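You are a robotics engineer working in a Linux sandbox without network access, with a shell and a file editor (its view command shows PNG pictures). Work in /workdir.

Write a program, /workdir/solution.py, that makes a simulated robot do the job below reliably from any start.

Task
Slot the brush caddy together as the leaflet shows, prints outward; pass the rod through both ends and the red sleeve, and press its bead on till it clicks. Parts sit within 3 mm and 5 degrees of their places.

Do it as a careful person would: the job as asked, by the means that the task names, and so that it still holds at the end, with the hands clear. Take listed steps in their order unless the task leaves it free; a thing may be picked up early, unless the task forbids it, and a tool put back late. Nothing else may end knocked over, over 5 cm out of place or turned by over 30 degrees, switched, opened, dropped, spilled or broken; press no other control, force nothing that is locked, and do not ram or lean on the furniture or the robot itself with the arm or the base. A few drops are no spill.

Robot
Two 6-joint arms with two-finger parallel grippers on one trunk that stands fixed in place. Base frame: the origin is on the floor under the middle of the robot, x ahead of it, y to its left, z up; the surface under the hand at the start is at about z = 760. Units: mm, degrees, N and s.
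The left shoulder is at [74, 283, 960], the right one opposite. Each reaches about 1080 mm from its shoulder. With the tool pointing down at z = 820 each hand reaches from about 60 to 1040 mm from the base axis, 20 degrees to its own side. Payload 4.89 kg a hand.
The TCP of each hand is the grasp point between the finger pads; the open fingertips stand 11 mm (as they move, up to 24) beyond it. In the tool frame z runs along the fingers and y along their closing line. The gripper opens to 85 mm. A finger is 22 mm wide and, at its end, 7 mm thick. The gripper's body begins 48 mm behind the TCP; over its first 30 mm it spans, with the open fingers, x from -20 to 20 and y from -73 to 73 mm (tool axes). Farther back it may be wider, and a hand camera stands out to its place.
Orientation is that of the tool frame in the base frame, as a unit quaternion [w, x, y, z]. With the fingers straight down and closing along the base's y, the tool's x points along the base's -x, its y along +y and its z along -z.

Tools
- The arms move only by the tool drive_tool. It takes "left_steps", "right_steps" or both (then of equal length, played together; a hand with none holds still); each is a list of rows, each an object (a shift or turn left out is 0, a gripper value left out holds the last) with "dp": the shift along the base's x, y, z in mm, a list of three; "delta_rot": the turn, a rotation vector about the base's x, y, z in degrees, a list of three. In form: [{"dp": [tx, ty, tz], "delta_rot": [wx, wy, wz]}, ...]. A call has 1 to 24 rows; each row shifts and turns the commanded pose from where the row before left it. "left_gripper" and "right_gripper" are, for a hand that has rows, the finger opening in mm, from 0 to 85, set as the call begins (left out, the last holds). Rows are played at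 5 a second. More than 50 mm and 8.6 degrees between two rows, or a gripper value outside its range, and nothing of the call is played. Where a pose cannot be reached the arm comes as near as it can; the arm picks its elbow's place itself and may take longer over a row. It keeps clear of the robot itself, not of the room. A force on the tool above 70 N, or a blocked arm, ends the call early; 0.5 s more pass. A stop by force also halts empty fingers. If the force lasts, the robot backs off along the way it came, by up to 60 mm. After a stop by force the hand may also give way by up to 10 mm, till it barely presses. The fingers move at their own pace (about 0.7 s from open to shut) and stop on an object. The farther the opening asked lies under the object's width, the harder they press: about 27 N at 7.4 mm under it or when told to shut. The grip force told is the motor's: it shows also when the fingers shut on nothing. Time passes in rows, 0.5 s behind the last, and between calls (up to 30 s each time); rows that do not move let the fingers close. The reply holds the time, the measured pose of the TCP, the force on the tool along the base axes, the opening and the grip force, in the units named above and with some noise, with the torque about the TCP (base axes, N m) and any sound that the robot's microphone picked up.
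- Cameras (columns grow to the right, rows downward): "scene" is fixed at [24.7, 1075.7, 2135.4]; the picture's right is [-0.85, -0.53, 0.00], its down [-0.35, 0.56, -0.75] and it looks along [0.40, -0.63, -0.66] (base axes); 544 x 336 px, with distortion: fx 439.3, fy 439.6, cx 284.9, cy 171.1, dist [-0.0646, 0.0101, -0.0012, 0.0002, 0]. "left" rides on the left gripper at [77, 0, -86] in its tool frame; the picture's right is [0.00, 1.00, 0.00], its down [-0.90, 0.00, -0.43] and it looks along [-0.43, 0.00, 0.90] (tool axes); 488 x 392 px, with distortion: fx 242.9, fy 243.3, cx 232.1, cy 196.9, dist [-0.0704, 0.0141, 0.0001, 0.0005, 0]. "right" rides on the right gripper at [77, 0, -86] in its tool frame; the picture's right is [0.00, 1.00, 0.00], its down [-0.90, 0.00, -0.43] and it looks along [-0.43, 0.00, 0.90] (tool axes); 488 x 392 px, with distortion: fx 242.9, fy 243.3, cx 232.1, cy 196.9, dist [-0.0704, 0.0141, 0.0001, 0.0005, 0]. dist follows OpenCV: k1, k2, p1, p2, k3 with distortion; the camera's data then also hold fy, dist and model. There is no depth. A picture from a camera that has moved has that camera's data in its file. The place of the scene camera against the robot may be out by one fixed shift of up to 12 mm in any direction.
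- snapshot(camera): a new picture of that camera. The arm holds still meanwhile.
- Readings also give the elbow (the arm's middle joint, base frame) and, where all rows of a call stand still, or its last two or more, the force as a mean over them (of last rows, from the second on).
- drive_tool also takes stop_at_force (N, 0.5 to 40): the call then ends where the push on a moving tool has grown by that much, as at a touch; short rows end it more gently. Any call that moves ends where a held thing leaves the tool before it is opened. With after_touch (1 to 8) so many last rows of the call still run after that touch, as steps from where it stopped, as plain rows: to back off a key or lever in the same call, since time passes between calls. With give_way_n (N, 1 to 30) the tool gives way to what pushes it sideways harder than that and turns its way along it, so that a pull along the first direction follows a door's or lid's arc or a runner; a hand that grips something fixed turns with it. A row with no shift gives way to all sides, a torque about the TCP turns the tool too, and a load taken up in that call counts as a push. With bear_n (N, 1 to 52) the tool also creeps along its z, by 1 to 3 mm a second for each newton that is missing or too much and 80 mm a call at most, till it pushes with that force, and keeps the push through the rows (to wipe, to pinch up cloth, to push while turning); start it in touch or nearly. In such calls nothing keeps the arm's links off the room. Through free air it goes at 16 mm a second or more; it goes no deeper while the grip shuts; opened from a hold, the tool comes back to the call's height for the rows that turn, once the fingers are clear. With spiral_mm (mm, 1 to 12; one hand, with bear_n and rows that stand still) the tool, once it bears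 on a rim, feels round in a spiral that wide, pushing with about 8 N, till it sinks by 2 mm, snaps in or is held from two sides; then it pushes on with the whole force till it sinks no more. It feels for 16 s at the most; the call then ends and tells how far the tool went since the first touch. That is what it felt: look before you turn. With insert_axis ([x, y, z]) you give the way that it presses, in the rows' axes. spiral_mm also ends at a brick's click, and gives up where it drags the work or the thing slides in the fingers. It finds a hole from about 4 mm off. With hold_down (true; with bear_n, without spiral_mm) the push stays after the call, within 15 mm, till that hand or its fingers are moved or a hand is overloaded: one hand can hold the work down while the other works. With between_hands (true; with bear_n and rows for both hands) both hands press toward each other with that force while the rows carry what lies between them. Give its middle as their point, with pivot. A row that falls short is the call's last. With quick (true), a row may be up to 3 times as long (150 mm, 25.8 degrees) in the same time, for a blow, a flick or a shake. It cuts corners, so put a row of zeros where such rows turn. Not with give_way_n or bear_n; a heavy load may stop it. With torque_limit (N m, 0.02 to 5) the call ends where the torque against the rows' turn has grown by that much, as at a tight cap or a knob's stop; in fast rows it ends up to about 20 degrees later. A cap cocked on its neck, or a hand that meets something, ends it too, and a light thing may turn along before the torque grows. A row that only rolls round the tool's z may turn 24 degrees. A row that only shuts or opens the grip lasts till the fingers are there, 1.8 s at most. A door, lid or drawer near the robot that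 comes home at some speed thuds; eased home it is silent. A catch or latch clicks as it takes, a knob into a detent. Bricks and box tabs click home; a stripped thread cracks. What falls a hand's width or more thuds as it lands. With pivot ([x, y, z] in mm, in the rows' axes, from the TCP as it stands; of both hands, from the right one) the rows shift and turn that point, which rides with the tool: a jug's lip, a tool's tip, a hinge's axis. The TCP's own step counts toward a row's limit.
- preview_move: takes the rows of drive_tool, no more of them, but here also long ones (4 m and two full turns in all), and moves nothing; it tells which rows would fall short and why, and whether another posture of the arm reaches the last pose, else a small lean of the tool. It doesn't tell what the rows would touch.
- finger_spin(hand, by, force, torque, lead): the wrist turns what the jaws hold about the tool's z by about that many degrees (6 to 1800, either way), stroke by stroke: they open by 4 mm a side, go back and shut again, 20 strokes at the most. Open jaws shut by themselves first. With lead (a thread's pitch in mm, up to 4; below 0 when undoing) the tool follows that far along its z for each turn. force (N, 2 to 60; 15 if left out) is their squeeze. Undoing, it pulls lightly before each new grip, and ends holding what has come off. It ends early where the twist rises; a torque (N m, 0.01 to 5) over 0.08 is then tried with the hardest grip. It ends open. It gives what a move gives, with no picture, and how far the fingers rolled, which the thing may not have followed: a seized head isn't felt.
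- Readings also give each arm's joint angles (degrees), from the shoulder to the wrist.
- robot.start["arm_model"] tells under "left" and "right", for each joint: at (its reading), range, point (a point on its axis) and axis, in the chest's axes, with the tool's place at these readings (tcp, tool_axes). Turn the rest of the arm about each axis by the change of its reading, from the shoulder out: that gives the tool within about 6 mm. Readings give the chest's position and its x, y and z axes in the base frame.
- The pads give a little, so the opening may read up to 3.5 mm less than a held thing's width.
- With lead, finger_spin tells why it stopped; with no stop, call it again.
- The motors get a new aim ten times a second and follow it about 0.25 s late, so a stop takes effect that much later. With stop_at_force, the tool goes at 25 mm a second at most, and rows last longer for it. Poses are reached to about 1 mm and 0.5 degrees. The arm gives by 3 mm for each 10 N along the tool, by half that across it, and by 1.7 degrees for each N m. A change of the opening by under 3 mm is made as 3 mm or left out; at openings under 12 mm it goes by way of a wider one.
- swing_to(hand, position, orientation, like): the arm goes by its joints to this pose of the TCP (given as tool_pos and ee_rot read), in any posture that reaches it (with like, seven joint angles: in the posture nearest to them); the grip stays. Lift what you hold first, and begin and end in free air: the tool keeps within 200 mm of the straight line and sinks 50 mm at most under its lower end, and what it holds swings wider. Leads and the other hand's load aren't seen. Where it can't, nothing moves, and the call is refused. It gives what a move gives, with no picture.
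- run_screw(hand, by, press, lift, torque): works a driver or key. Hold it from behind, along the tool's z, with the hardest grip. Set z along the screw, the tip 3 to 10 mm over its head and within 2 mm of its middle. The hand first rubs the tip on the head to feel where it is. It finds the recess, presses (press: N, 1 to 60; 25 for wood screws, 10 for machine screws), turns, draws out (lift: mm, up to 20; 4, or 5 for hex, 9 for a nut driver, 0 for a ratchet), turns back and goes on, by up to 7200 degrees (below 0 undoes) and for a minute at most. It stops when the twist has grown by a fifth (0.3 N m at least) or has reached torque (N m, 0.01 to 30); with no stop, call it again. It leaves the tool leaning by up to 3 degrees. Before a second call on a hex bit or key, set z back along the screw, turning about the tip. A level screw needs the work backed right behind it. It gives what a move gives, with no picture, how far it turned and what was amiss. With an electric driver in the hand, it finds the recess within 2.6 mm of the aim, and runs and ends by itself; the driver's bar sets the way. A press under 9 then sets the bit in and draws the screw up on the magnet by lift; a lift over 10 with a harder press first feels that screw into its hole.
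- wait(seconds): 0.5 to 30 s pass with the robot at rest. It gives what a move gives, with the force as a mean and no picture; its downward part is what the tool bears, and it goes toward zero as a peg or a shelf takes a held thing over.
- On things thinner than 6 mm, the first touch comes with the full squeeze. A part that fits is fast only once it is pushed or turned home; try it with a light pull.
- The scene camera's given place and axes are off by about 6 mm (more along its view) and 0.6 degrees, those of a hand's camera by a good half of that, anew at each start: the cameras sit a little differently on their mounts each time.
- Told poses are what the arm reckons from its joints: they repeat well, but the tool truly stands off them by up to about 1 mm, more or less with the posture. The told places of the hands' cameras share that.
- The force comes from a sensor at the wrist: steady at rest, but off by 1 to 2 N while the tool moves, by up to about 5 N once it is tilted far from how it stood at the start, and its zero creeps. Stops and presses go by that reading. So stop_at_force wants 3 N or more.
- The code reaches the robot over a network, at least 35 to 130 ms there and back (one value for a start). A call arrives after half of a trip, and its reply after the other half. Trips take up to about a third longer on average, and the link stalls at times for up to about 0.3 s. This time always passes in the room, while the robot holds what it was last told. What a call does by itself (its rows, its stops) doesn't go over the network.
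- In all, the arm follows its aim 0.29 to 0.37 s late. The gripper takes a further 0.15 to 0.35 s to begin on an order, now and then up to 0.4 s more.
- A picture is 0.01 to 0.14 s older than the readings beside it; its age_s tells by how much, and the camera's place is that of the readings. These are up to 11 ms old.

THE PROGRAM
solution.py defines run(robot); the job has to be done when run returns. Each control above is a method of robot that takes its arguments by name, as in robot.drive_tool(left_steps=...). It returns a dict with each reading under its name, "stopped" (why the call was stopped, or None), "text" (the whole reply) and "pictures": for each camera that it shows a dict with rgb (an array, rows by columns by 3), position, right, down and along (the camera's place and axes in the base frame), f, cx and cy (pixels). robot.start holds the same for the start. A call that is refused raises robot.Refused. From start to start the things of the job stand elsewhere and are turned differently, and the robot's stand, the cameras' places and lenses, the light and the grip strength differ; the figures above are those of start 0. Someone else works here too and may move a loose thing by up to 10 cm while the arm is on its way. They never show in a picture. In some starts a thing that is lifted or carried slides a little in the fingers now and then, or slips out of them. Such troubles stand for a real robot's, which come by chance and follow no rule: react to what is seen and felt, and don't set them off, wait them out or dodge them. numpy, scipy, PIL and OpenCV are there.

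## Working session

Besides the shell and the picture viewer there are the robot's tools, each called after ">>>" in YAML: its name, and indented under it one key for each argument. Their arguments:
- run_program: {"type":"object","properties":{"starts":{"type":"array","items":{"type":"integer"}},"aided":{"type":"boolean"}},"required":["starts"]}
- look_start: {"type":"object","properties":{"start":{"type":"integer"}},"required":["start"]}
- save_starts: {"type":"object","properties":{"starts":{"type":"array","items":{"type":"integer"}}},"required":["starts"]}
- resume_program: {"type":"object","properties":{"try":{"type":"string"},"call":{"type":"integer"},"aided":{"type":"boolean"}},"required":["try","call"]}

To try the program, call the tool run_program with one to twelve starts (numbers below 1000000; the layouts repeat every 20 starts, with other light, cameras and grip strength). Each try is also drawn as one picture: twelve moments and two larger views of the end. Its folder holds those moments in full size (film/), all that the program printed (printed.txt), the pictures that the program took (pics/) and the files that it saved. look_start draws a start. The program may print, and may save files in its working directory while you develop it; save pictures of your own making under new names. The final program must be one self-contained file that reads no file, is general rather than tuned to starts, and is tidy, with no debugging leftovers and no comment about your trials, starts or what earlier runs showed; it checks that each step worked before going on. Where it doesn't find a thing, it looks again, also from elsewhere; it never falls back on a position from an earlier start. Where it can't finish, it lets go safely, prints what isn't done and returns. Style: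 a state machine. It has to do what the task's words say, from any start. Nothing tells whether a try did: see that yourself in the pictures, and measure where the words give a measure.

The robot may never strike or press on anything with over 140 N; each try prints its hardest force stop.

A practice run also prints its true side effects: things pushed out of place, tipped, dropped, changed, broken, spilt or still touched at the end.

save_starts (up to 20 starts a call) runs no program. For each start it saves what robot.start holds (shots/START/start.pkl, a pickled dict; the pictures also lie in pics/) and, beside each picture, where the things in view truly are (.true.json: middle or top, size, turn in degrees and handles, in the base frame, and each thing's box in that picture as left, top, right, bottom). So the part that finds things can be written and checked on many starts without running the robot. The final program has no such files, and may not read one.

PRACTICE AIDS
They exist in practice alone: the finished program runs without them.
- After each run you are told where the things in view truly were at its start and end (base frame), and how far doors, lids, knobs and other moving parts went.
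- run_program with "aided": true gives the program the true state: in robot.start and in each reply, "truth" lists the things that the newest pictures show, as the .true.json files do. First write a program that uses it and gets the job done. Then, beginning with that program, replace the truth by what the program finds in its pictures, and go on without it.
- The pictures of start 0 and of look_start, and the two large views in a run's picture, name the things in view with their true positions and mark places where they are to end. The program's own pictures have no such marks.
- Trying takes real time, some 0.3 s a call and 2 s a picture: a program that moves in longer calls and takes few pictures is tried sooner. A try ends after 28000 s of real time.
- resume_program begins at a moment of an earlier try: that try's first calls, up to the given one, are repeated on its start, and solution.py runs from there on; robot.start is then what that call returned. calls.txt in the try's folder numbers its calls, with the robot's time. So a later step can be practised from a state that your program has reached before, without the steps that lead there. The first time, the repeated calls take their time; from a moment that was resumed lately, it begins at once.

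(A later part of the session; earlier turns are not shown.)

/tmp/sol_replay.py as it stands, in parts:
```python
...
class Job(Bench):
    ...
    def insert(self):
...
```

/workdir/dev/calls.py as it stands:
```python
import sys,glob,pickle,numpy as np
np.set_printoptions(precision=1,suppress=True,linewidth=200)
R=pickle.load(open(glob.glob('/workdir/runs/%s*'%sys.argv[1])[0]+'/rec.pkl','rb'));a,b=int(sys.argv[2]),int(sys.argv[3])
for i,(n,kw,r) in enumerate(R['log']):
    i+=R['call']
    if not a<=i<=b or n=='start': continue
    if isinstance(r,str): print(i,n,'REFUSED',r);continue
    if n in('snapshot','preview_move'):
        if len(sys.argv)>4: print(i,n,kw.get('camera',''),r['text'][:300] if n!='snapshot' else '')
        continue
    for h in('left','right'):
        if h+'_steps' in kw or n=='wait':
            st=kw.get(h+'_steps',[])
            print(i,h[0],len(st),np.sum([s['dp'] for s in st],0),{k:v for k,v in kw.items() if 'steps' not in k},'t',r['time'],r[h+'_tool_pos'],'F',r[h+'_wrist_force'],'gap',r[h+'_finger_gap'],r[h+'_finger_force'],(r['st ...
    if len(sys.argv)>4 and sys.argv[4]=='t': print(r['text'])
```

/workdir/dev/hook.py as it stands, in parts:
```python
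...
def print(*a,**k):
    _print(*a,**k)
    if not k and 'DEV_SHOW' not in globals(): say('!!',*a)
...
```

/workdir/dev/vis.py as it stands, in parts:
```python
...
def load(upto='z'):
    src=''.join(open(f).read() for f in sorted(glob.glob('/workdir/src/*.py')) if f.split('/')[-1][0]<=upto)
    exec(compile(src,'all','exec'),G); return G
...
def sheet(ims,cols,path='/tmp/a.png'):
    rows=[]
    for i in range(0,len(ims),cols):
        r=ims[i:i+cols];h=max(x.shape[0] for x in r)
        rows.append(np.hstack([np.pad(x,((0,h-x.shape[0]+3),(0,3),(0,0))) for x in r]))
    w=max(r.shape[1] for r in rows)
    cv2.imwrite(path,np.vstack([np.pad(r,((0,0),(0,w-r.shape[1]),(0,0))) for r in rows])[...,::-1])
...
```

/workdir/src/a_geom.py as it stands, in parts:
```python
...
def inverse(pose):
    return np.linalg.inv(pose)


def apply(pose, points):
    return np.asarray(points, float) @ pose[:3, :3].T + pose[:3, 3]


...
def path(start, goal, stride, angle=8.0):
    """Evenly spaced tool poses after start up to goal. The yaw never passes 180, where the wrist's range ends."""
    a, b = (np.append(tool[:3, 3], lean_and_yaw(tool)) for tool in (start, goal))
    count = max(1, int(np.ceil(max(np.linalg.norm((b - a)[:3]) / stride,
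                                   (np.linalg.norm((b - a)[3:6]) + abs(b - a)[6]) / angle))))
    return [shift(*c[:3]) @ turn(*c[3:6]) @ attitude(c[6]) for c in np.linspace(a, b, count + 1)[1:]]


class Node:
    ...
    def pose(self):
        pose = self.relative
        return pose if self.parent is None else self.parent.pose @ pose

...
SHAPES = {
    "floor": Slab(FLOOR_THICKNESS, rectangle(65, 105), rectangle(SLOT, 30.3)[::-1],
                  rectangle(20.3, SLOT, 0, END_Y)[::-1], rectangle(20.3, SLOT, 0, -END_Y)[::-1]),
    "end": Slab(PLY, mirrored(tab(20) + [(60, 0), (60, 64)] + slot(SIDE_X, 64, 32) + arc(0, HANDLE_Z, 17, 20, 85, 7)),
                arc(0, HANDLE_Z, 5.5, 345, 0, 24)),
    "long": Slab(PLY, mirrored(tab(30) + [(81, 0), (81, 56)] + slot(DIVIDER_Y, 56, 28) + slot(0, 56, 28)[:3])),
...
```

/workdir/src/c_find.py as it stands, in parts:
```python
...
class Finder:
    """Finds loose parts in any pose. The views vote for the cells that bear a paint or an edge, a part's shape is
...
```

>>> run_program:
  starts: [1,2,9,19]

```text
start 1: the program ran to its end; ended at 1219 s after 765 calls; force stops 0; side effects: none; picture: runs/017_start1/film.png
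truly, at the start (base frame, mm): berry end panel middle [550.0, 225.0, 878.0], turned -90.0 degrees; long divider middle [475.0, -240.0, 833.0], turned -90.0 degrees; flower side panel middle [575.0, -240.0, 832.0], turned -90.0 degrees; flower side panel middle [525.0, -240.0, 832.0], turned -90.0 degrees; short divider middle [540.0, 360.0, 828.0], turned -90.0 degrees; short divider middle [485.0, 360.0, 828.0], turned -90.0 degrees; short divider middle [430.0, 360.0, 828.0], turned -90.0 degrees; handle sleeve middle [422.0, -240.0, 825.0], turned 5.0 degrees; handle rod middle [369.0, -236.0, 827.0], turned 180.0 degrees; drying box door middle [801.0, -226.0, 887.0], turned to 0.0 degrees (shut 0.0, open 110.0); mixing cup middle [732.0, 358.0, 795.0], turned -90.0 degrees; paint cup middle [720.0, 450.0, 790.0], turned -90.0 degrees; bead jar lid middle [870.0, 460.0, 847.0], turned -90.0 degrees; wax tin middle [750.0, 245.0, 770.0], turned -90.0 degrees; leaflet middle [930.0, -265.0, 1133.0], turned -90.0 degrees; bead bowl middle [850.0, 340.0, 783.0], turned -90.0 degrees
truly, at the end (base frame, mm): berry end panel middle [470.0, -65.0, 879.0], turned 0.0 degrees; berry end panel middle [470.0, 105.0, 879.0], turned 180.0 degrees; long divider middle [470.0, 20.0, 834.0], turned -90.0 degrees; flower side panel middle [515.0, 20.0, 844.0], turned 90.0 degrees; flower side panel middle [425.0, 20.0, 844.0], turned -90.0 degrees; short divider middle [470.0, -22.0, 840.0], turned 0.0 degrees; short divider middle [470.0, 20.0, 840.0], turned 180.0 degrees; short divider middle [470.0, 62.0, 840.0], turned 0.0 degrees; handle sleeve middle [470.0, 20.0, 938.0], turned -154.0 degrees; handle rod middle [470.0, 15.0, 939.0], turned -180.0 degrees; handle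 bead middle [470.0, 120.0, 939.0], turned 180.0 degrees; caddy floor middle [470.0, 20.0, 806.0], turned -90.0 degrees; drying box door middle [801.0, -226.0, 887.0], turned to 0.0 degrees (shut 0.0, open 110.0); mixing cup middle [732.0, 358.0, 795.0], turned -90.0 degrees; caddy work board middle [470.0, 20.0, 793.0], turned -90.0 degrees; paint cup middle [720.0, 450.0, 790.0], turned -90.0 degrees
truly, parts that move: drying box door turns from 0 (shut) to 110 (open) degrees: 0 at the start, 0 to 0 on the way, 0 at the end; drying box knob turns from -35 (shut) to 35 (open) degrees: -35 at the start, -35 to -35 on the way, -35 at the end
DROP end [ 10. 141. 108.] #104
Setback in LINE_UP_PLATE (left end): the end slipped out of the left hand
DROP long [   5. -240.  196.] #231
Setback in LINE_UP_PLATE (long divider): the long slipped out of the right hand
DROP side [ 107. -260.   46.] #359
Setback in PICK (far side): the side slipped out of the right hand
DROP short [ 13. 215. 193.] #489
Setback in LINE_UP_PLATE (middle short divider): the short slipped out of the left hand
The caddy is together.
END #765 t=1219 cpu=139

start 2: the program ran to its end; ended at 642 s after 431 calls; force stops 0; side effects: none; picture: runs/017_start2/film.png
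truly, at the start (base frame, mm): berry end panel middle [650.0, 175.0, 878.0], turned -90.0 degrees; berry end panel middle [590.0, 175.0, 878.0], turned -90.0 degrees; long divider middle [575.0, -290.0, 833.0], turned -90.0 degrees; flower side panel middle [675.0, -290.0, 832.0], turned -90.0 degrees; flower side panel middle [625.0, -290.0, 832.0], turned -90.0 degrees; short divider middle [640.0, 310.0, 828.0], turned -90.0 degrees; short divider middle [585.0, 310.0, 828.0], turned -90.0 degrees; short divider middle [530.0, 310.0, 828.0], turned -90.0 degrees; handle sleeve middle [522.0, -290.0, 825.0], turned 5.0 degrees; handle rod middle [469.0, -286.0, 827.0], turned -180.0 degrees; handle bead middle [515.0, 172.0, 825.0], turned 91.0 degrees; drying box plug middle [820.0, -648.0, 920.0], turned -180.0 degrees; drying box knob middle [894.0, -454.0, 840.0], turned to -35.0 degrees (shut -35.0, open 35.0); drying box door middle [901.0, -276.0, 887.0], turned to 0.0 degrees (shut 0.0, open 110.0); mixing cup middle [832.0, 308.0, 795.0], turned -90.0 degrees; leaflet middle [1030.0, -315.0, 1133.0], turned -90.0 degrees
truly, at the end (base frame, mm): berry end panel middle [570.0, -115.0, 879.0], turned 0.0 degrees; berry end panel middle [570.0, 55.0, 879.0], turned -180.0 degrees; long divider middle [598.0, -295.0, 843.0], turned -90.0 degrees; flower side panel middle [675.0, -290.0, 832.0], turned -90.0 degrees; flower side panel middle [626.0, -290.0, 832.0], turned -90.0 degrees; short divider middle [640.0, 310.0, 828.0], turned -90.0 degrees; short divider middle [585.0, 310.0, 828.0], turned -90.0 degrees; short divider middle [530.0, 310.0, 828.0], turned -90.0 degrees; handle sleeve middle [522.0, -290.0, 825.0], turned -16.0 degrees;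 handle rod middle [469.0, -286.0, 827.0], turned -180.0 degrees; handle bead middle [515.0, 172.0, 825.0], turned 91.0 degrees; caddy floor middle [570.0, -30.0, 806.0], turned -90.0 degrees; mixing cup middle [832.0, 308.0, 795.0], turned -90.0 degrees; caddy work board middle [570.0, -30.0, 793.0], turned -90.0 degrees; paint cup middle [820.0, 400.0, 790.0], turned -90.0 degrees; drying box plug middle [820.0, -648.0, 920.0], turned -180.0 degrees
truly, parts that move: drying box knob turns from -35 (shut) to 35 (open) degrees: -35 at the start, -35 to -35 on the way, -35 at the end; drying box door turns from 0 (shut) to 110 (open) degrees: 0 at the start, 0 to 0 on the way, 0 at the end
DROP long [   4. -231.  196.] #163
Setback in LINE_UP_PLATE (long divider): the long slipped out of the right hand
Setback in PICK (long divider): there is no way to take the long
Setback in PICK (long divider): there is no way to take the long
Setback in PICK (long divider): there is no way to take the long
Setback in PICK (long divider): there is no way to take the long
Setback in PICK (long divider): there is no way to take the long
Not done: long divider, near side, far side, left short divider, middle short divider, right short divider, sleeve, rod, bead
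END #431 t=642 cpu=86

start 9: the program ran to its end; ended at 1395 s after 914 calls; force stops 0; side effects: none; picture: runs/017_start9/film.png
truly, at the start (base frame, mm): berry end panel middle [500.0, 225.0, 878.0], turned -90.0 degrees; berry end panel middle [440.0, 225.0, 878.0], turned -90.0 degrees; long divider middle [425.0, -240.0, 833.0], turned -90.0 degrees; flower side panel middle [525.0, -240.0, 832.0], turned -90.0 degrees; flower side panel middle [475.0, -240.0, 832.0], turned -90.0 degrees; short divider middle [490.0, 360.0, 828.0], turned -90.0 degrees; short divider middle [435.0, 360.0, 828.0], turned -90.0 degrees; short divider middle [380.0, 360.0, 828.0], turned -90.0 degrees; handle sleeve middle [372.0, -240.0, 825.0], turned 5.0 degrees; handle rod middle [319.0, -236.0, 827.0], turned 180.0 degrees; handle bead middle [365.0, 222.0, 825.0], turned 91.0 degrees; leaflet middle [880.0, -265.0, 1133.0], turned -90.0 degrees; drying box door middle [751.0, -226.0, 887.0], turned to 0.0 degrees (shut 0.0, open 110.0); bead jar lid middle [820.0, 460.0, 847.0], turned -90.0 degrees; mixing cup middle [682.0, 358.0, 795.0], turned -90.0 degrees; paint cup middle [670.0, 450.0, 790.0], turned -90.0 degrees
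truly, at the end (base frame, mm): berry end panel middle [420.0, -65.0, 879.0], turned 0.0 degrees; berry end panel middle [419.0, 105.0, 879.0], turned -180.0 degrees; long divider middle [420.0, 20.0, 834.0], turned -90.0 degrees; flower side panel middle [465.0, 20.0, 844.0], turned 90.0 degrees; flower side panel middle [375.0, 20.0, 844.0], turned -90.0 degrees; short divider middle [490.0, 360.0, 828.0], turned -90.0 degrees; short divider middle [342.0, 184.0, 828.0], turned 143.0 degrees; short divider middle [420.0, 62.0, 840.0], turned 0.0 degrees; handle sleeve middle [372.0, -240.0, 825.0], turned -28.0 degrees; handle rod middle [319.0, -236.0, 827.0], turned -180.0 degrees; handle bead middle [365.0, 221.0, 825.0], turned -90.0 degrees; drying box door middle [751.0, -226.0, 887.0], turned to 0.0 degrees (shut 0.0, open 110.0); caddy floor middle [420.0, 20.0, 806.0], turned -90.0 degrees; mixing cup middle [682.0, 358.0, 795.0], turned -90.0 degrees; caddy work board middle [420.0, 20.0, 793.0], turned -90.0 degrees; paint cup middle [670.0, 450.0, 790.0], turned -90.0 degrees
truly, parts that move: drying box door turns from 0 (shut) to 110 (open) degrees: 0 at the start, 0 to 0 on the way, 0 at the end; drying box knob turns from -35 (shut) to 35 (open) degrees: -35 at the start, -35 to -35 on the way, -35 at the end
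DROP end [ 76. 187. 226.] #131
Setback in LINE_UP_PLATE (right end): the end slipped out of the left hand
Setback in PICK (right end): the left hand did not get there: out of reach
Setback in PICK (right end): the left hand did not get there: out of reach
Setback in PICK (right end): the fingers missed the end
DROP long [   3. -199.  196.] #379
Setback in LINE_UP_PLATE (long divider): the long slipped out of the right hand
DROP short [-26. 248. 190.] #554
Setback in LINE_UP_PLATE (left short divider): the short slipped out of the left hand
DROP short [ 10.  98. 193.] #651
Setback in LINE_UP_PLATE (middle short divider): the short slipped out of the left hand
Setback in PICK (middle short divider): there is no way to take the short
Setback in PICK (middle short divider): there is no way to take the short
Setback in PICK (middle short divider): there is no way to take the short
Setback in PICK (middle short divider): there is no way to take the short
Setback in PICK (middle short divider): there is no way to take the short
Not done: middle short divider, right short divider, sleeve, rod, bead
END #914 t=1395 cpu=174

start 19: the program ran to its end; ended at 677 s after 469 calls; force stops 0; side effects: none; picture: runs/017_start19/film.png
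truly, at the start (base frame, mm): berry end panel middle [600.0, 125.0, 878.0], turned -90.0 degrees; berry end panel middle [540.0, 125.0, 878.0], turned -90.0 degrees; long divider middle [525.0, -340.0, 833.0], turned -90.0 degrees; flower side panel middle [625.0, -340.0, 832.0], turned -90.0 degrees; flower side panel middle [575.0, -340.0, 832.0], turned -90.0 degrees; short divider middle [590.0, 260.0, 828.0], turned -90.0 degrees; short divider middle [535.0, 260.0, 828.0], turned -90.0 degrees; short divider middle [480.0, 260.0, 828.0], turned -90.0 degrees; handle sleeve middle [472.0, -340.0, 825.0], turned 5.0 degrees; handle rod middle [419.0, -336.0, 827.0], turned -180.0 degrees; handle bead middle [465.0, 122.0, 825.0], turned 91.0 degrees; drying box door middle [851.0, -326.0, 887.0], turned to 0.0 degrees (shut 0.0, open 110.0); drying box knob middle [844.0, -504.0, 840.0], turned to -35.0 degrees (shut -35.0, open 35.0); leaflet middle [980.0, -365.0, 1133.0], turned -90.0 degrees; drying box plug middle [770.0, -698.0, 920.0], turned -180.0 degrees; caddy floor middle [520.0, -80.0, 806.0], turned -90.0 degrees
truly, at the end (base frame, mm): berry end panel middle [520.0, -165.0, 879.0], turned 0.0 degrees; berry end panel middle [520.0, 5.0, 879.0], turned 180.0 degrees; long divider middle [520.0, -80.0, 834.0], turned -90.0 degrees; flower side panel middle [625.0, -340.0, 832.0], turned -90.0 degrees; flower side panel middle [508.0, -370.0, 832.0], turned 89.0 degrees; short divider middle [590.0, 260.0, 828.0], turned -90.0 degrees; short divider middle [535.0, 260.0, 828.0], turned -90.0 degrees; short divider middle [480.0, 260.0, 828.0], turned -90.0 degrees; handle sleeve middle [472.0, -340.0, 825.0], turned -15.0 degrees; handle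 rod middle [419.0, -336.0, 827.0], turned -180.0 degrees; handle bead middle [465.0, 122.0, 825.0], turned 91.0 degrees; caddy floor middle [520.0, -80.0, 806.0], turned -90.0 degrees; drying box door middle [851.0, -326.0, 887.0], turned to 0.0 degrees (shut 0.0, open 110.0); mixing cup middle [782.0, 258.0, 795.0], turned -90.0 degrees; caddy work board middle [520.0, -80.0, 793.0], turned -90.0 degrees; paint cup middle [770.0, 350.0, 790.0], turned -90.0 degrees
truly, parts that move: drying box door turns from 0 (shut) to 110 (open) degrees: 0 at the start, 0 to 0 on the way, 0 at the end; drying box knob turns from -35 (shut) to 35 (open) degrees: -35 at the start, -35 to -35 on the way, -35 at the end
DROP side [  -5. -102.  196.] #194
Setback in LINE_UP_PLATE (near side): the side slipped out of the right hand
Setback in PICK (near side): there is no way to take the side
Setback in PICK (near side): there is no way to take the side
Setback in PICK (near side): there is no way to take the side
Setback in PICK (near side): there is no way to take the side
Setback in PICK (near side): there is no way to take the side
Not done: near side, far side, left short divider, middle short divider, right short divider, sleeve, rod, bead
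END #469 t=676 cpu=96
```

```bash
cd /workdir; for s in 1 2 9 19; do echo == $s; grep -E "^\!\!|   F |\[hand_over|\[press_plate|stopped|fall short" runs/017_start$s/log.txt | awk '/DROP/{p=1} p' | cut -c1-170 | head -48; done
```

```text
== 1
!! DROP end [ 10. 141. 108.] #104
!! Setback in LINE_UP_PLATE (left end): the end slipped out of the left hand
   F end 0.67 0.67 0.34 0.00 0.32 0.00 0.00 0.00 [  1.9 135.6  66.3] y [-0.    0.02  1.  ] z [-0.66  0.75 -0.02]
!! DROP long [   5. -240.  196.] #231
!! Setback in LINE_UP_PLATE (long divider): the long slipped out of the right hand
   F long 0.78 0.59 [   6.  -241.1   21.3] y [-0.  0.  1.] z [-1.  0. -0.]
!! DROP side [ 107. -260.   46.] #359
!! Setback in PICK (far side): the side slipped out of the right hand
   F side 0.78 0.72 [ 105.2 -259.3   19.5] y [-0.  0.  1.] z [-1.  0. -0.]
!! DROP short [ 13. 215. 193.] #489
!! Setback in LINE_UP_PLATE (middle short divider): the short slipped out of the left hand
   F short 0.75 0.63 [-53.9 451.8 -48.8] y [-0.23  0.97  0.  ] z [ 0. -0.  1.]
[hand_over] middle short divider #555 t=877 cpu=103
   #558 left hand would fall short: row 6, 7 (row 6: joint 6 at its end (1 is at the shoulder); short by 37.0 mm and 13.0 degrees; another posture of the arm 
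   #559 left hand would fall short: row 2, 3, 4, 5, 6, 7, 8, 9 (row 2: the arm would meet the robot's body; short by 19.0 mm and 0.0 degrees; another posture 
   #561 left hand would fall short: row 6, 7 (row 6: joint 6 at its end (1 is at the shoulder); short by 35.0 mm and 12.0 degrees; another posture of the arm 
   #562 left hand would fall short: row 3, 4, 5, 6, 7, 8, 9 (row 3: the arm would meet the robot's body; short by 62.0 mm and 22.0 degrees; another posture of
!! The caddy is together.
!! END #765 t=1219 cpu=139
== 2
!! DROP long [   4. -231.  196.] #163
!! Setback in LINE_UP_PLATE (long divider): the long slipped out of the right hand
   F long 0.37 0.78 0.60 [  27.6 -264.9   30.1] y [ 0.76 -0.    0.65] z [ 0.65 -0.   -0.76]
!! Setback in PICK (long divider): there is no way to take the long
   F long 0.42 0.78 0.59 [  27.7 -264.8   29.9] y [ 0.76 -0.    0.65] z [ 0.65 -0.   -0.76]
!! Setback in PICK (long divider): there is no way to take the long
   F long 0.79 0.63 [  56.9 -265.3   18.9] y [ 0.03 -0.    1.  ] z [-1.    0.    0.03]
!! Setback in PICK (long divider): there is no way to take the long
   F long 0.46 0.79 0.60 [  27.6 -264.8   30.2] y [ 0.76 -0.    0.65] z [-0.65  0.    0.76]
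!! Setback in PICK (long divider): there is no way to take the long
   F long 0.41 0.80 0.61 [  27.6 -264.8   30.1] y [ 0.76 -0.    0.65] z [-0.65  0.    0.76]
!! Setback in PICK (long divider): there is no way to take the long
!! Not done: long divider, near side, far side, left short divider, middle short divider, right short divider, sleeve, rod, bead
!! END #431 t=642 cpu=86
== 9
!! DROP end [ 76. 187. 226.] #131
!! Setback in LINE_UP_PLATE (right end): the end slipped out of the left hand
   F end 0.00 0.80 [168.2 195.5 -22.9] y [ 0.94  0.1  -0.33] z [0.33 0.   0.94]
   #194 stopped: stopped in row 4 (left hand): the held thing left the tool; the commanded pose is now the measured one
!! Setback in PICK (right end): the left hand did not get there: out of reach
   #203 stopped: stopped in row 4 (left hand): the held thing left the tool; the commanded pose is now the measured one
!! Setback in PICK (right end): the left hand did not get there: out of reach
   #210 stopped: stopped in row 1 (left hand): the held thing left the tool; the commanded pose is now the measured one
!! Setback in PICK (right end): the fingers missed the end
   F end 0.00 0.00 0.00 0.00 0.00 0.00 0.00 0.00 NONE
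   F end 0.00 0.74 [167.8 191.6 -22.2] y [ 0.94  0.05 -0.33] z [0.33 0.01 0.94]
[hand_over] right end #327 t=514 cpu=88
   #329 right hand would fall short: row 5 (row 5: joint 6 at its end (1 is at the shoulder); short by 45.0 mm and 26.0 degrees; another posture of the arm re
!! DROP long [   3. -199.  196.] #379
!! Setback in LINE_UP_PLATE (long divider): the long slipped out of the right hand
   F long 0.43 0.81 0.59 [ -25.1 -179.1   19.2] y [-0.87  0.37  0.33] z [0.38 0.06 0.92]
[hand_over] long divider #443 t=683 cpu=103
!! DROP short [-26. 248. 190.] #554
!! Setback in LINE_UP_PLATE (left short divider): the short slipped out of the left hand
   F short 0.82 0.72 [-42.  278.4  16.5] y [ 0.01 -0.    1.  ] z [-0.89 -0.45  0.  ]
!! DROP short [ 10.  98. 193.] #651
!! Setback in LINE_UP_PLATE (middle short divider): the short slipped out of the left hand
   F short 0.83 0.79 [-76.4 164.8  16.3] y [ 0. -0. -1.] z [0.6 0.8 0. ]
!! Setback in PICK (middle short divider): there is no way to take the short
   F short 0.83 0.79 [-76.6 164.9  16.1] y [ 0. -0. -1.] z [0.61 0.8  0.  ]
!! Setback in PICK (middle short divider): there is no way to take the short
   F short 0.83 0.79 [-76.4 164.8  16.2] y [ 0. -0. -1.] z [-0.6 -0.8 -0. ]
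!! Setback in PICK (middle short divider): there is no way to take the short
   F short 0.83 0.79 [-76.6 164.8  16. ] y [ 0. -0. -1.] z [-0.6 -0.8 -0. ]
!! Setback in PICK (middle short divider): there is no way to take the short
   F short 0.83 0.80 [-76.5 164.7  16.4] y [ 0. -0. -1.] z [ 0.61  0.8  -0.  ]
!! Setback in PICK (middle short divider): there is no way to take the short
!! Not done: middle short divider, right short divider, sleeve, rod, bead
!! END #914 t=1395 cpu=174
== 19
!! DROP side [  -5. -102.  196.] #194
!! Setback in LINE_UP_PLATE (near side): the side slipped out of the right hand
   F side 0.81 0.78 [ -11.2 -289.5   19.7] y [-0. -0. -1.] z [-1.    0.01  0.  ]
!! Setback in PICK (near side): there is no way to take the side
   F side 0.83 0.79 [ -11.3 -289.5   20. ] y [-0. -0. -1.] z [-1.    0.01  0.  ]
!! Setback in PICK (near side): there is no way to take the side
   F side 0.82 0.79 [ -11.2 -289.4   19.8] y [-0.  0. -1.] z [-1.    0.01  0.  ]
!! Setback in PICK (near side): there is no way to take the side
   F side 0.81 0.78 [ -11.2 -289.4   20. ] y [-0. -0. -1.] z [-1.    0.01  0.  ]
!! Setback in PICK (near side): there is no way to take the side
   F side 0.82 0.79 [ -11.2 -289.4   19.9] y [-0.  0. -1.] z [-1.    0.01  0.  ]
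!! Setback in PICK (near side): there is no way to take the side
!! Not done: near side, far side, left short divider, middle short divider, right short divider, sleeve, rod, bead
!! END #469 t=676 cpu=96grep: warning: stray \ before !
grep: warning: stray \ before !
grep: warning: stray \ before !
grep: warning: stray \ before !
grep: warning: stray \ before !
grep: warning: stray \ before !
grep: warning: stray \ before !
grep: warning: stray \ before !
```

```bash
cd /workdir; python - <<'E'
import sys,pickle,cv2,numpy as np
sys.path.insert(0,'dev'); from vis import sheet
ims=[]
for s,idx in ((2,(-2,-4)),(9,(-8,-12)),(19,(-2,-4))):
    R=pickle.load(open(f'runs/017_start{s}/rec.pkl','rb'))
    sn=[(i,kw,r) for i,(n,kw,r) in enumerate(R['log']) if n=='snapshot']
    for k in idx:
        i,kw,r=sn[k]; im=np.ascontiguousarray(r['pictures'][kw['camera']]['rgb'][::-1,::-1]); cv2.putText(im,f's{s} {i}',(4,14),0,.5,(255,255,0)); ims.append(im)
sheet([ims[i] for i in (0,2,4,1,3,5)],3)
E
```

```text
(no output)
```

View /tmp/a.png

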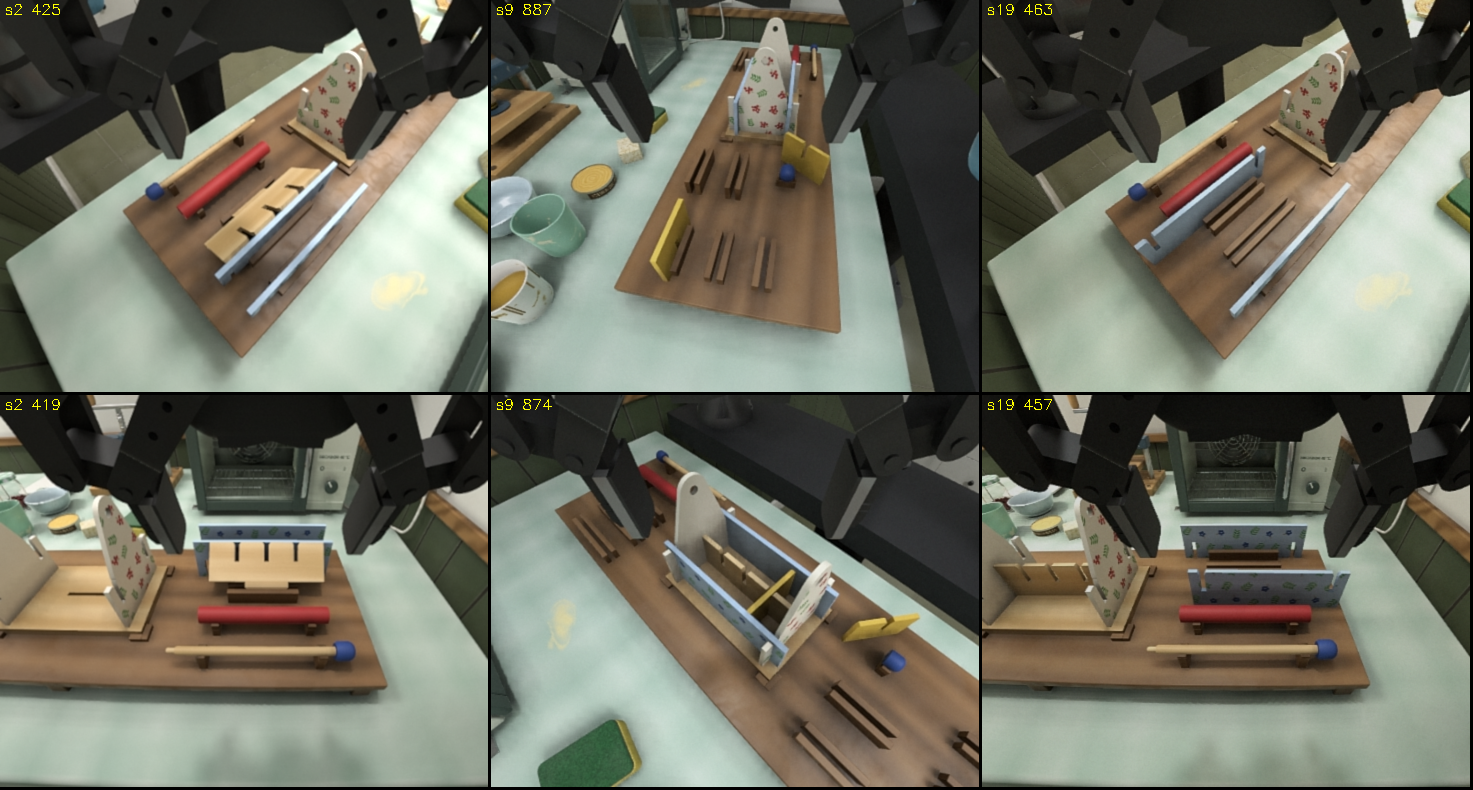

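```bash
cd /workdir; ls runs | tr '\n' ' '; echo; python - <<'E'
import glob,pickle,numpy as np
for d in sorted(glob.glob('runs/*/rec.pkl')):
    if '017' in d: continue
    try: R=pickle.load(open(d,'rb'))
    except Exception as e: print(d,'ERR',e); continue
    L=R['log'] if isinstance(R,dict) else R
    n=0
    for i,(name,kw,r) in enumerate(L):
        if isinstance(r,dict) and r.get('stopped') and 'left the tool' in r['stopped']:
            h='left' if 'left_steps' in kw else 'right'
            print(d,i,h,len(kw[h+'_steps']),np.sum([s['dp'] for s in kw[h+'_steps']],0).round(),r['stopped'][:60],r[h+'_tool_pos'],r[h+'_finger_gap'])
    print(d,len(L),end=' | ')
E
python dev/calls.py 017_start9 183 214 | cut -c1-230; sed -n '/DROP end/,/DROP long/p' runs/017_start9/log.txt | cut -c1-200
```

```text
002_start0 003_start0 004_start0 005_start0 006_start0 007_start1 008_start1 009_start1 010_start1 011_start1 012_start1 013_start0 013_start10 013_start13 013_start17 013_start2 013_start3 013_start4 013_start5 013_start6 013_start7 013_start8 013_start9 014_start1 014_start12 014_start16 014_start3 014_start5 014_start8 015_start0 015_start17 016_start0 016_start17 017_start1 017_start19 017_start2 017_start9 
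runs/007_start1/rec.pkl 1 | runs/008_start1/rec.pkl 50 | runs/009_start1/rec.pkl 283 | runs/010_start1/rec.pkl 4 | runs/011_start1/rec.pkl 198 | runs/012_start1/rec.pkl 195 | runs/013_start0/rec.pkl 338 | runs/013_start10/rec.pkl 363 | runs/013_start13/rec.pkl 385 | runs/013_start17/rec.pkl 81 | runs/013_start2/rec.pkl 355 | runs/013_start3/rec.pkl 344 | runs/013_start4/rec.pkl 371 | runs/013_start5/rec.pkl 365 | runs/013_start6/rec.pkl 374 | runs/013_start7/rec.pkl 376 | runs/013_start8/rec.pkl 361 | runs/013_start9/rec.pkl 373 | runs/014_start1/rec.pkl 162 | runs/014_start12/rec.pkl 169 | runs/014_start16/rec.pkl 177 | runs/014_start3/rec.pkl 178 | runs/014_start5/rec.pkl 163 | runs/014_start8/rec.pkl 178 | runs/015_start0/rec.pkl 8 | runs/015_start17/rec.pkl 4 | runs/016_start0/rec.pkl 496 | runs/016_start17/rec.pkl 461 | 183 r 6 [-18.9  29.3  -1.6] {} t 274.9 [380.2, -128.5, 1030.6] F [0.7, -0.3, -0.8] gap 85.0 0.0 
186 r 12 [  19.3 -152.    42.3] {} t 290.3 [399.2, -280.6, 1073.1] F [0.5, -0.1, 0.3] gap 85.0 0.1 
188 l 13 [ 213.5 -103.8 -226.4] {} t 294.1 [612.4, 215.5, 846.9] F [-0.1, -0.2, 1.5] gap 85.0 0.0 
190 l 1 [0.  0.3 0.8] {} t 295.2 [612.0, 216.5, 848.0] F [0.2, -0.2, 1.8] gap 85.0 0.1 
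191 l 11 [ -0.2   1.6 -50. ] {'stop_at_force': 6} t 298.1 [612.4, 217.6, 797.9] F [0.4, -0.2, 1.3] gap 85.0 0.2 
192 l 1 [0. 0. 0.] {'left_gripper': 0} t 301.7 [616.5, 217.9, 807.5] F [7.4, 1.0, 23.7] gap 0.0 20.2 
193 l 1 [0. 0. 0.] {} t 302.6 [616.5, 217.9, 807.5] F [7.5, 0.9, 23.8] gap 0.0 19.9 
194 l 7 [ 0.2 -1.6 50. ] {} t 303.9 [612.2, 217.3, 825.0] F [0.3, -0.2, 1.4] gap 0.0 23.3 stopped in row 4 (left hand): the held thing left the tool; 
196 l 4 [ 0.2 -1.3 22.7] {} t 305.6 [612.5, 216.4, 848.1] F [0.2, -0.3, 1.9] gap 0.0 23.2 
197 l 1 [0. 0. 0.] {'left_gripper': 85} t 307.5 [612.5, 216.4, 848.2] F [0.2, -0.2, 1.5] gap 85.0 0.0 
199 l 1 [-0.6 -0.4 -0.1] {} t 308.6 [611.9, 216.1, 848.2] F [0.1, 0.3, 1.3] gap 85.0 0.1 
200 l 11 [ -0.2   1.7 -50. ] {'stop_at_force': 6} t 311.7 [611.8, 217.1, 798.0] F [0.2, 0.1, 2.4] gap 85.0 0.1 
201 l 1 [0. 0. 0.] {'left_gripper': 0} t 315.2 [615.7, 218.4, 807.4] F [5.8, 2.4, 23.0] gap 0.0 20.0 
202 l 1 [0. 0. 0.] {} t 316.1 [615.7, 218.4, 807.4] F [5.8, 2.4, 23.2] gap 0.0 19.9 
203 l 7 [ 0.2 -1.7 50. ] {} t 317.3 [611.4, 216.5, 822.8] F [0.2, 0.1, 1.1] gap 0.0 24.8 stopped in row 4 (left hand): the held thing left the tool; 
205 l 4 [ 0.4 -0.7 25. ] {} t 319.0 [611.8, 215.6, 847.7] F [0.6, -0.4, 1.9] gap 0.0 24.0 
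206 l 1 [0. 0. 0.] {'left_gripper': 85} t 320.7 [611.8, 215.7, 847.7] F [0.4, -0.3, 1.9] gap 85.0 0.1 
208 l 1 [-0.3  7.1  0.2] {} t 321.8 [612.0, 223.1, 847.9] F [0.6, 0.0, 1.9] gap 85.0 0.0 
209 l 11 [ -0.2   1.7 -50. ] {'stop_at_force': 6} t 324.7 [611.8, 224.9, 797.8] F [-0.1, -0.1, 1.4] gap 85.0 0.1 
210 l 1 [0. 0. 0.] {'left_gripper': 0} t 327.5 [614.9, 228.1, 807.8] F [0.0, -1.3, 3.2] gap 0.0 22.6 stopped in row 1 (left hand): the held thing left the tool; 
211 l 1 [0. 0. 0.] {} t 328.4 [614.8, 228.2, 807.9] F [-0.1, -0.9, 2.6] gap 0.0 22.9 
212 l 1 [0. 0. 0.] {'left_gripper': 85} t 330.1 [614.9, 228.4, 807.3] F [0.4, -0.7, 1.9] gap 84.6 0.1 
213 l 6 [-3.4 -5.3 40.2] {} t 332.0 [611.5, 222.7, 848.0] F [-0.1, -0.2, 1.2] gap 84.6 0.1 
!! DROP end [ 76. 187. 226.] #131
   #132 heard: thud
!! Setback in LINE_UP_PLATE (right end): the end slipped out of the left hand
[search] right end #133 t=207 cpu=42
   F end 0.00 0.80 [168.2 195.5 -22.9] y [ 0.94  0.1  -0.33] z [0.33 0.   0.94]
[pick] right end #184 t=275 cpu=56
   L #189 end d[-0.1 -0.3  0.7] r[0.1 0.1 0.2] 0.85  (M12 0.85/951 | M13 0.85/954)
   feel #191 left [ -0.2   1.6 -50. ] 6N left 0.2 F[ 0.4 -0.2  1.3]
   #194 stopped: stopped in row 4 (left hand): the held thing left the tool; the commanded pose is now the measured one
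!! Setback in PICK (right end): the left hand did not get there: out of reach
[pick] right end #194 t=304 cpu=56
   L #198 end d[-0.  -0.6 -0.1] r[-0.1  0.1 -0.4] 0.84  (M14 0.85/940 | M15 0.85/942)
   feel #200 left [ -0.2   1.7 -50. ] 6N left 0.2 F[0.2 0.1 2.4]
   #203 stopped: stopped in row 4 (left hand): the held thing left the tool; the commanded pose is now the measured one
!! Setback in PICK (right end): the left hand did not get there: out of reach
[pick] right end #203 t=317 cpu=57
   L #207 end d[-8.1  0.2  0.1] r[-0.2 -0.1 -2.9] 0.85  (M16 0.21/909 | M17 0.85/902)
   feel #209 left [ -0.2   1.7 -50. ] 6N left -0.2 F[-0.1 -0.1  1.4]
   #210 stopped: stopped in row 1 (left hand): the held thing left the tool; the commanded pose is now the measured one
!! Setback in PICK (right end): the fingers missed the end
[search] right end #213 t=332 cpu=57
   F end 0.00 0.00 0.00 0.00 0.00 0.00 0.00 0.00 NONE
   F end 0.00 0.74 [167.8 191.6 -22.2] y [ 0.94  0.05 -0.33] z [0.33 0.01 0.94]
[pick] right end #317 t=488 cpu=88
   L #322 end d[-0.2  0.5  0.2] r[0.2 0.3 0.5] 0.85  (M18 0.85/961 | M19 0.85/961)
   feel #324 left [ -0.    0.6 -50. ] 6N left -0.3 F[-0.3  0.8  1.7]
[hand_over] right end #327 t=514 cpu=88
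   #329 right hand would fall short: row 5 (row 5: joint 6 at its end (1 is at the shoulder); short by 45.0 mm and 26.0 degrees; another posture of the arm re
   L #336 end d[-1.   2.6 -0.5] r[-0.5 -0.2  5. ] 0.92  (M20 0.87/266 | M21 0.93/245)
   feel #338 right [-17.7  30.5 -35.4] 6N left -0.1 F[ 0.5 -1.1  2.4]
[line_up_plate] right end #344 t=541 cpu=89
   feel #348 right [ -0.  -0. -30.] 10N left 0.4 F[ 0.2 -0.6  0.7]
   L #352 end d[-0.1 -1.5 -0.2] r[ 0.2 -0.1 -4.3] 0.87  (M22 0.95/486 0.82/828 | M23 0.96/484 0.82/828)
   L #355 end d[-0.1 -0.2  0. ] r[ 0. -0.  0.] 0.86  (M24 0.93/482 0.82/796 | M25 0.93/485 0.82/796)
   L #358 end d[-0.2  0.1  0. ] r[-0.   0.  -0.1] 0.87  (M26 0.95/486 0.82/793 | M27 0.95/486 0.82/793)
[insert_plate] right end #359 t=559 cpu=92
   feel #360 right [ -0.  -0. -17.] 7N left 1.9 F[ 0.2 -0.5  0.5]
[check_plate] right end #362 t=564 cpu=92
   L #366 end d[-0.1  0.6 -0. ] r[0.1 0.2 0.4] 0.82  (M28 0.92/331 0.79/835 | M29 0.92/331 0.79/836)
[pick] long divider #366 t=566 cpu=92
   L #372 long d[ 0.   0.4 -0.4] r[ 0.1  0.2 -0.1] 0.95  (M30 0.95/552 | M31 0.96/553)
   feel #374 right [  0.1  -0.  -50. ] 6N left 0.0 F[ 0.6 -0.6  0.4]
[line_up_plate] long divider #377 t=583 cpu=93
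!! DROP long [   3. -199.  196.] #379
```

```bash
cd /workdir; cat runs/013_start17/printed.txt | tail -5; python dev/calls.py 013_start17 60 81 | cut -c1-220; cat > /tmp/pre.py <<'E'
_t0=Finder.test
def _tt(self,kind,pose):
    r=_t0(self,kind,pose); I=inverse(self.caddy)
    print('      guess',apply(I@pose,SHAPES[kind].middle).round(),'z',pose[:3,2],'->',apply(I,r[1].middle).round(),'%.2f'%r[0]); return r
Finder.test=_tt
E
OMP_NUM_THREADS=1 timeout 100 python dev/replay.py 017_start9 from=213 pre=/tmp/pre.py stop=18 | cut -c1-200
```

```text
[pick] #66 t=82 cpu=5
   M7 #72 end d[0.1 0.7 0.1] r[-0.3 -0.1  0.7] 0.95/284 | floor 0.80/350
[carry] #77 t=98 cpu=6
SETBACK in carry the left hand has no clear way [ 79.78 205.05 173.67] [ -21.49 -300.34  259.72]
END #80 t=98 cpu=7
61 l 1 [0.1 0.1 0. ] {} t 76.4 [619.8, -45.0, 960.7] F [-0.4, -0.2, -0.6] gap 6.1 21.1 
62 l 9 [  0.   0. -17.] {'stop_at_force': 7} t 79.0 [619.5, -44.7, 945.4] F [-0.3, -0.1, 0.6] gap 6.1 20.9 stopped in row 9 (left hand): the force on the tool changed 
63 l 1 [0. 0. 0.] {'left_gripper': 15} t 80.3 [619.5, -44.7, 945.4] F [-0.3, -0.2, 0.2] gap 14.8 0.0 
64 l 4 [ 0.  0. 60.] {} t 81.8 [619.0, -44.9, 1005.1] F [-0.1, -0.4, -0.3] gap 14.8 0.1 
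68 r 14 [  42.1 -330.4  133.6] {} t 85.8 [598.3, -430.0, 1071.7] F [0.0, 0.7, -0.2] gap 85.3 0.1 
69 l 1 [0. 0. 0.] {'left_gripper': 26} t 87.1 [619.1, -45.0, 1005.1] F [0.1, -0.2, 0.0] gap 25.9 0.1 
71 l 14 [ 80.1 119.  -11.5] {} t 90.8 [699.0, 74.0, 993.8] F [-0.3, -0.2, -0.1] gap 25.9 0.1 
73 l 1 [0.7 1.4 0.7] {} t 91.8 [700.8, 75.0, 994.8] F [-0.2, -0.4, -0.1] gap 25.9 0.0 
74 l 10 [  0.   0. -50.] {'stop_at_force': 6} t 94.5 [700.0, 75.7, 944.2] F [-0.2, -0.3, 0.1] gap 25.9 0.0 
75 l 1 [0. 0. 0.] {'left_gripper': 0} t 96.0 [700.0, 75.7, 944.2] F [-0.3, 0.1, 0.1] gap 6.1 20.6 
76 l 1 [0. 0. 0.] {} t 96.9 [700.0, 75.7, 944.2] F [0.0, -0.2, 0.2] gap 6.1 21.0 
77 l 4 [ 0.  0. 41.] {} t 98.4 [700.1, 75.7, 985.6] F [-0.2, -0.2, -0.8] gap 6.1 21.7 
[search] right end #213 t=0 cpu=1
      guess [-292.  379.  -49.] z [-0. -0.  1.] -> [-296.  377.  -47.] 0.00
      guess [ 240.  195. -105.] z [-0.02  1.    0.01] -> [ 236.  189. -109.] 0.00
      guess [-276.  353.  -49.] z [-0. -0.  1.] -> [-276.  357.  -39.] 0.00
      guess [255. 195. -93.] z [ 0.02 -1.    0.01] -> [261. 194. -96.] 0.00
      guess [-295.  355.  -49.] z [-0. -0.  1.] -> [-282.  357.  -49.] 0.00
      guess [257. 191. -64.] z [-0.25  0.93  0.28] -> [262. 193. -72.] 0.00
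      guess [-275.  333.  -49.] z [-0. -0.  1.] -> [-278.  339.  -54.] 0.00
      guess [241. 185. -68.] z [ 0.12 -0.94 -0.32] -> [241. 181. -69.] 0.00
   F end 0.00 0.00 0.00 0.00 0.00 0.00 0.00 0.00 NONE
      guess [-259.  279.  -49.] z [-0. -0.  1.] -> [-255.  283.  -53.] 0.00
      guess [174. 193. -27.] z [0.45 0.03 0.89] -> [168. 192. -22.] 0.74
   F end 0.00 0.74 [167.8 191.6 -22.2] y [ 0.94  0.05 -0.33] z [0.33 0.01 0.94]
[pick] right end #317 t=488 cpu=29
   L #322 end d[-0.2  0.5  0.2] r[0.2 0.3 0.5] 0.85  (M1 0.85/961 | M2 0.85/961)
   feel #324 left [ -0.    0.6 -50. ] 6N left -0.3 F[-0.3  0.8  1.7]
[hand_over] right end #327 t=514 cpu=30
   #329 right hand would fall short: row 5 (row 5: joint 6 at its end (1 is at the shoulder); short by 45.0 mm and 26.0 degrees; another posture of the arm re
   L #336 end d[-1.   2.6 -0.5] r[-0.5 -0.2  5. ] 0.92  (M3 0.87/266 | M4 0.93/245)
   feel #338 right [-17.7  30.5 -35.4] 6N left -0.1 F[ 0.5 -1.1  2.4]
[line_up_plate] right end #344 t=541 cpu=31
   feel #348 right [ -0.  -0. -30.] 10N left 0.4 F[ 0.2 -0.6  0.7]
   L #352 end d[-0.1 -1.5 -0.2] r[ 0.2 -0.1 -4.3] 0.87  (M5 0.95/486 0.82/828 | M6 0.96/484 0.82/828)
   L #355 end d[-0.1 -0.2  0. ] r[ 0. -0.  0.] 0.86  (M7 0.93/482 0.82/796 | M8 0.93/485 0.82/796)
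   L #358 end d[-0.2  0.1  0. ] r[-0.   0.  -0.1] 0.87  (M9 0.95/486 0.82/793 | M10 0.95/486 0.82/793)
[insert_plate] right end #359 t=559 cpu=33
   feel #360 right [ -0.  -0. -17.] 7N left 1.9 F[ 0.2 -0.5  0.5]
[check_plate] right end #362 t=564 cpu=33
   L #366 end d[-0.1  0.6 -0. ] r[0.1 0.2 0.4] 0.82  (M11 0.92/331 0.79/835 | M12 0.92/331 0.79/836)
[pick] long divider #366 t=566 cpu=34
   L #372 long d[ 0.   0.4 -0.4] r[ 0.1  0.2 -0.1] 0.95  (M13 0.95/552 | M14 0.96/553)
   feel #374 right [  0.1  -0.  -50. ] 6N left 0.0 F[ 0.6 -0.6  0.4]
[line_up_plate] long divider #377 t=583 cpu=34
DROP long [   3. -199.  196.] #379
   #380 heard: thud
Setback in LINE_UP_PLATE (long divider): the long slipped out of the right hand
[search] long divider #381 t=590 cpu=36
      guess [ -26. -191.    3.] z [-0.  0.  1.] -> [ -27. -180.    7.] 0.43
      guess [ -25. -180.   21.] z [0.35 0.08 0.93] -> [ -25. -179.   19.] 0.81
      guess [ -25. -179.   19.] z [-0.38 -0.06 -0.92] -> [ -35. -175.   23.] 0.59
   F long 0.43 0.81 0.59 [ -25.1 -179.1   19.2] y [-0.87  0.37  0.33] z [0.38 0.06 0.92]
[pick] long divider #434 t=661 cpu=44
   L #438 long d[-0.8  0.2  0. ] r[-0.  -0.1  0. ] 0.94  (M15 0.95/806 | M16 0.94/806)
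   feel #440 right [-15.3   6.5 -47.2] 6N left -0.6 F[ 0.3 -1.3  1.1]
[hand_over] long divider #443 t=683 cpu=44
END #451 t=698 cpu=46
```

```bash
cd /workdir; grep -il "slip\|left the tool" runs/*/printed.txt runs/*/log.txt runs/*/calls.txt 2>/dev/null; grep -i "SETBACK\|SB " runs/00*/printed.txt runs/01[0-6]*/printed.txt | cut -c1-200 | head -20; cat /tmp/t.py
```

```text
runs/004_start0/printed.txt
runs/017_start1/printed.txt
runs/017_start19/printed.txt
runs/017_start2/printed.txt
runs/017_start9/printed.txt
runs/017_start1/log.txt
runs/017_start19/log.txt
runs/017_start2/log.txt
runs/017_start9/log.txt
runs/008_start1/printed.txt:    raise Setback(f"the fingers met something above the {part.kind}")
runs/008_start1/printed.txt:<run_path>.Setback: the fingers met something above the end
runs/010_start1/printed.txt:    raise Setback(f"the {hand.name} hand has no clear way")
runs/010_start1/printed.txt:<run_path>.Setback: the left hand has no clear way
runs/013_start0/printed.txt:SETBACK in take_bead the fingers missed the bead [-54.25 204.38  30.99] [ -19.32 -300.01  260.07]
runs/013_start17/printed.txt:SETBACK in carry the left hand has no clear way [ 79.78 205.05 173.67] [ -21.49 -300.34  259.72]
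runs/013_start2/printed.txt:SETBACK in take_bead the fingers missed the bead [-54.44 204.53  31.3 ] [ -21.04 -300.35  259.49]
runs/013_start3/printed.txt:SETBACK in offer_bead the right hand did not get there: stopped in row 19 (right hand): the force on the tool passed its limit at 70 N (the readings are from after the stop
runs/014_start1/printed.txt:SB sleeve the fingers met something above the sleeve
runs/014_start1/printed.txt:SB bead the right hand has no clear way
runs/014_start12/printed.txt:SB bead the bead is not where it was
runs/014_start5/printed.txt:SB sleeve the fingers met something above the sleeve
runs/014_start5/printed.txt:SB bead the right hand has no clear way
runs/016_start0/printed.txt:Setback in PRESS_BEAD (bead): it does not go onto the tip
exec(open('/workdir/dev/det.py').read())
for f in sorted(glob.glob(sys.argv[1])):
  d,views,caddy,floor=scene(f); T=truth(f,d); t=time.time()
  F=Finder(views,caddy.pose,[floor]); out=[]; log=[]; tt=F.test
  def test(*a): r=tt(*a); log.append(r[0]); return r
  F.test=test
  for kind in KIT.elements():
    log.clear(); p=F.find(kind,0.6)
    out.append("%s%d %.2f %s"%(kind[:2],len(log),max(log),'%.0f'%min([np.linalg.norm(p.middle-c) for k,c in T if k==kind]+[999])+('U' if p.pose[2,1]>.9 else 'D' if p.pose[2,1]<-.9 else 'f')*p.is_plate if p else '!'))
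  print(f[-16:-4],'%.0fs'%(time.time()-t),'|'.join(out))
```

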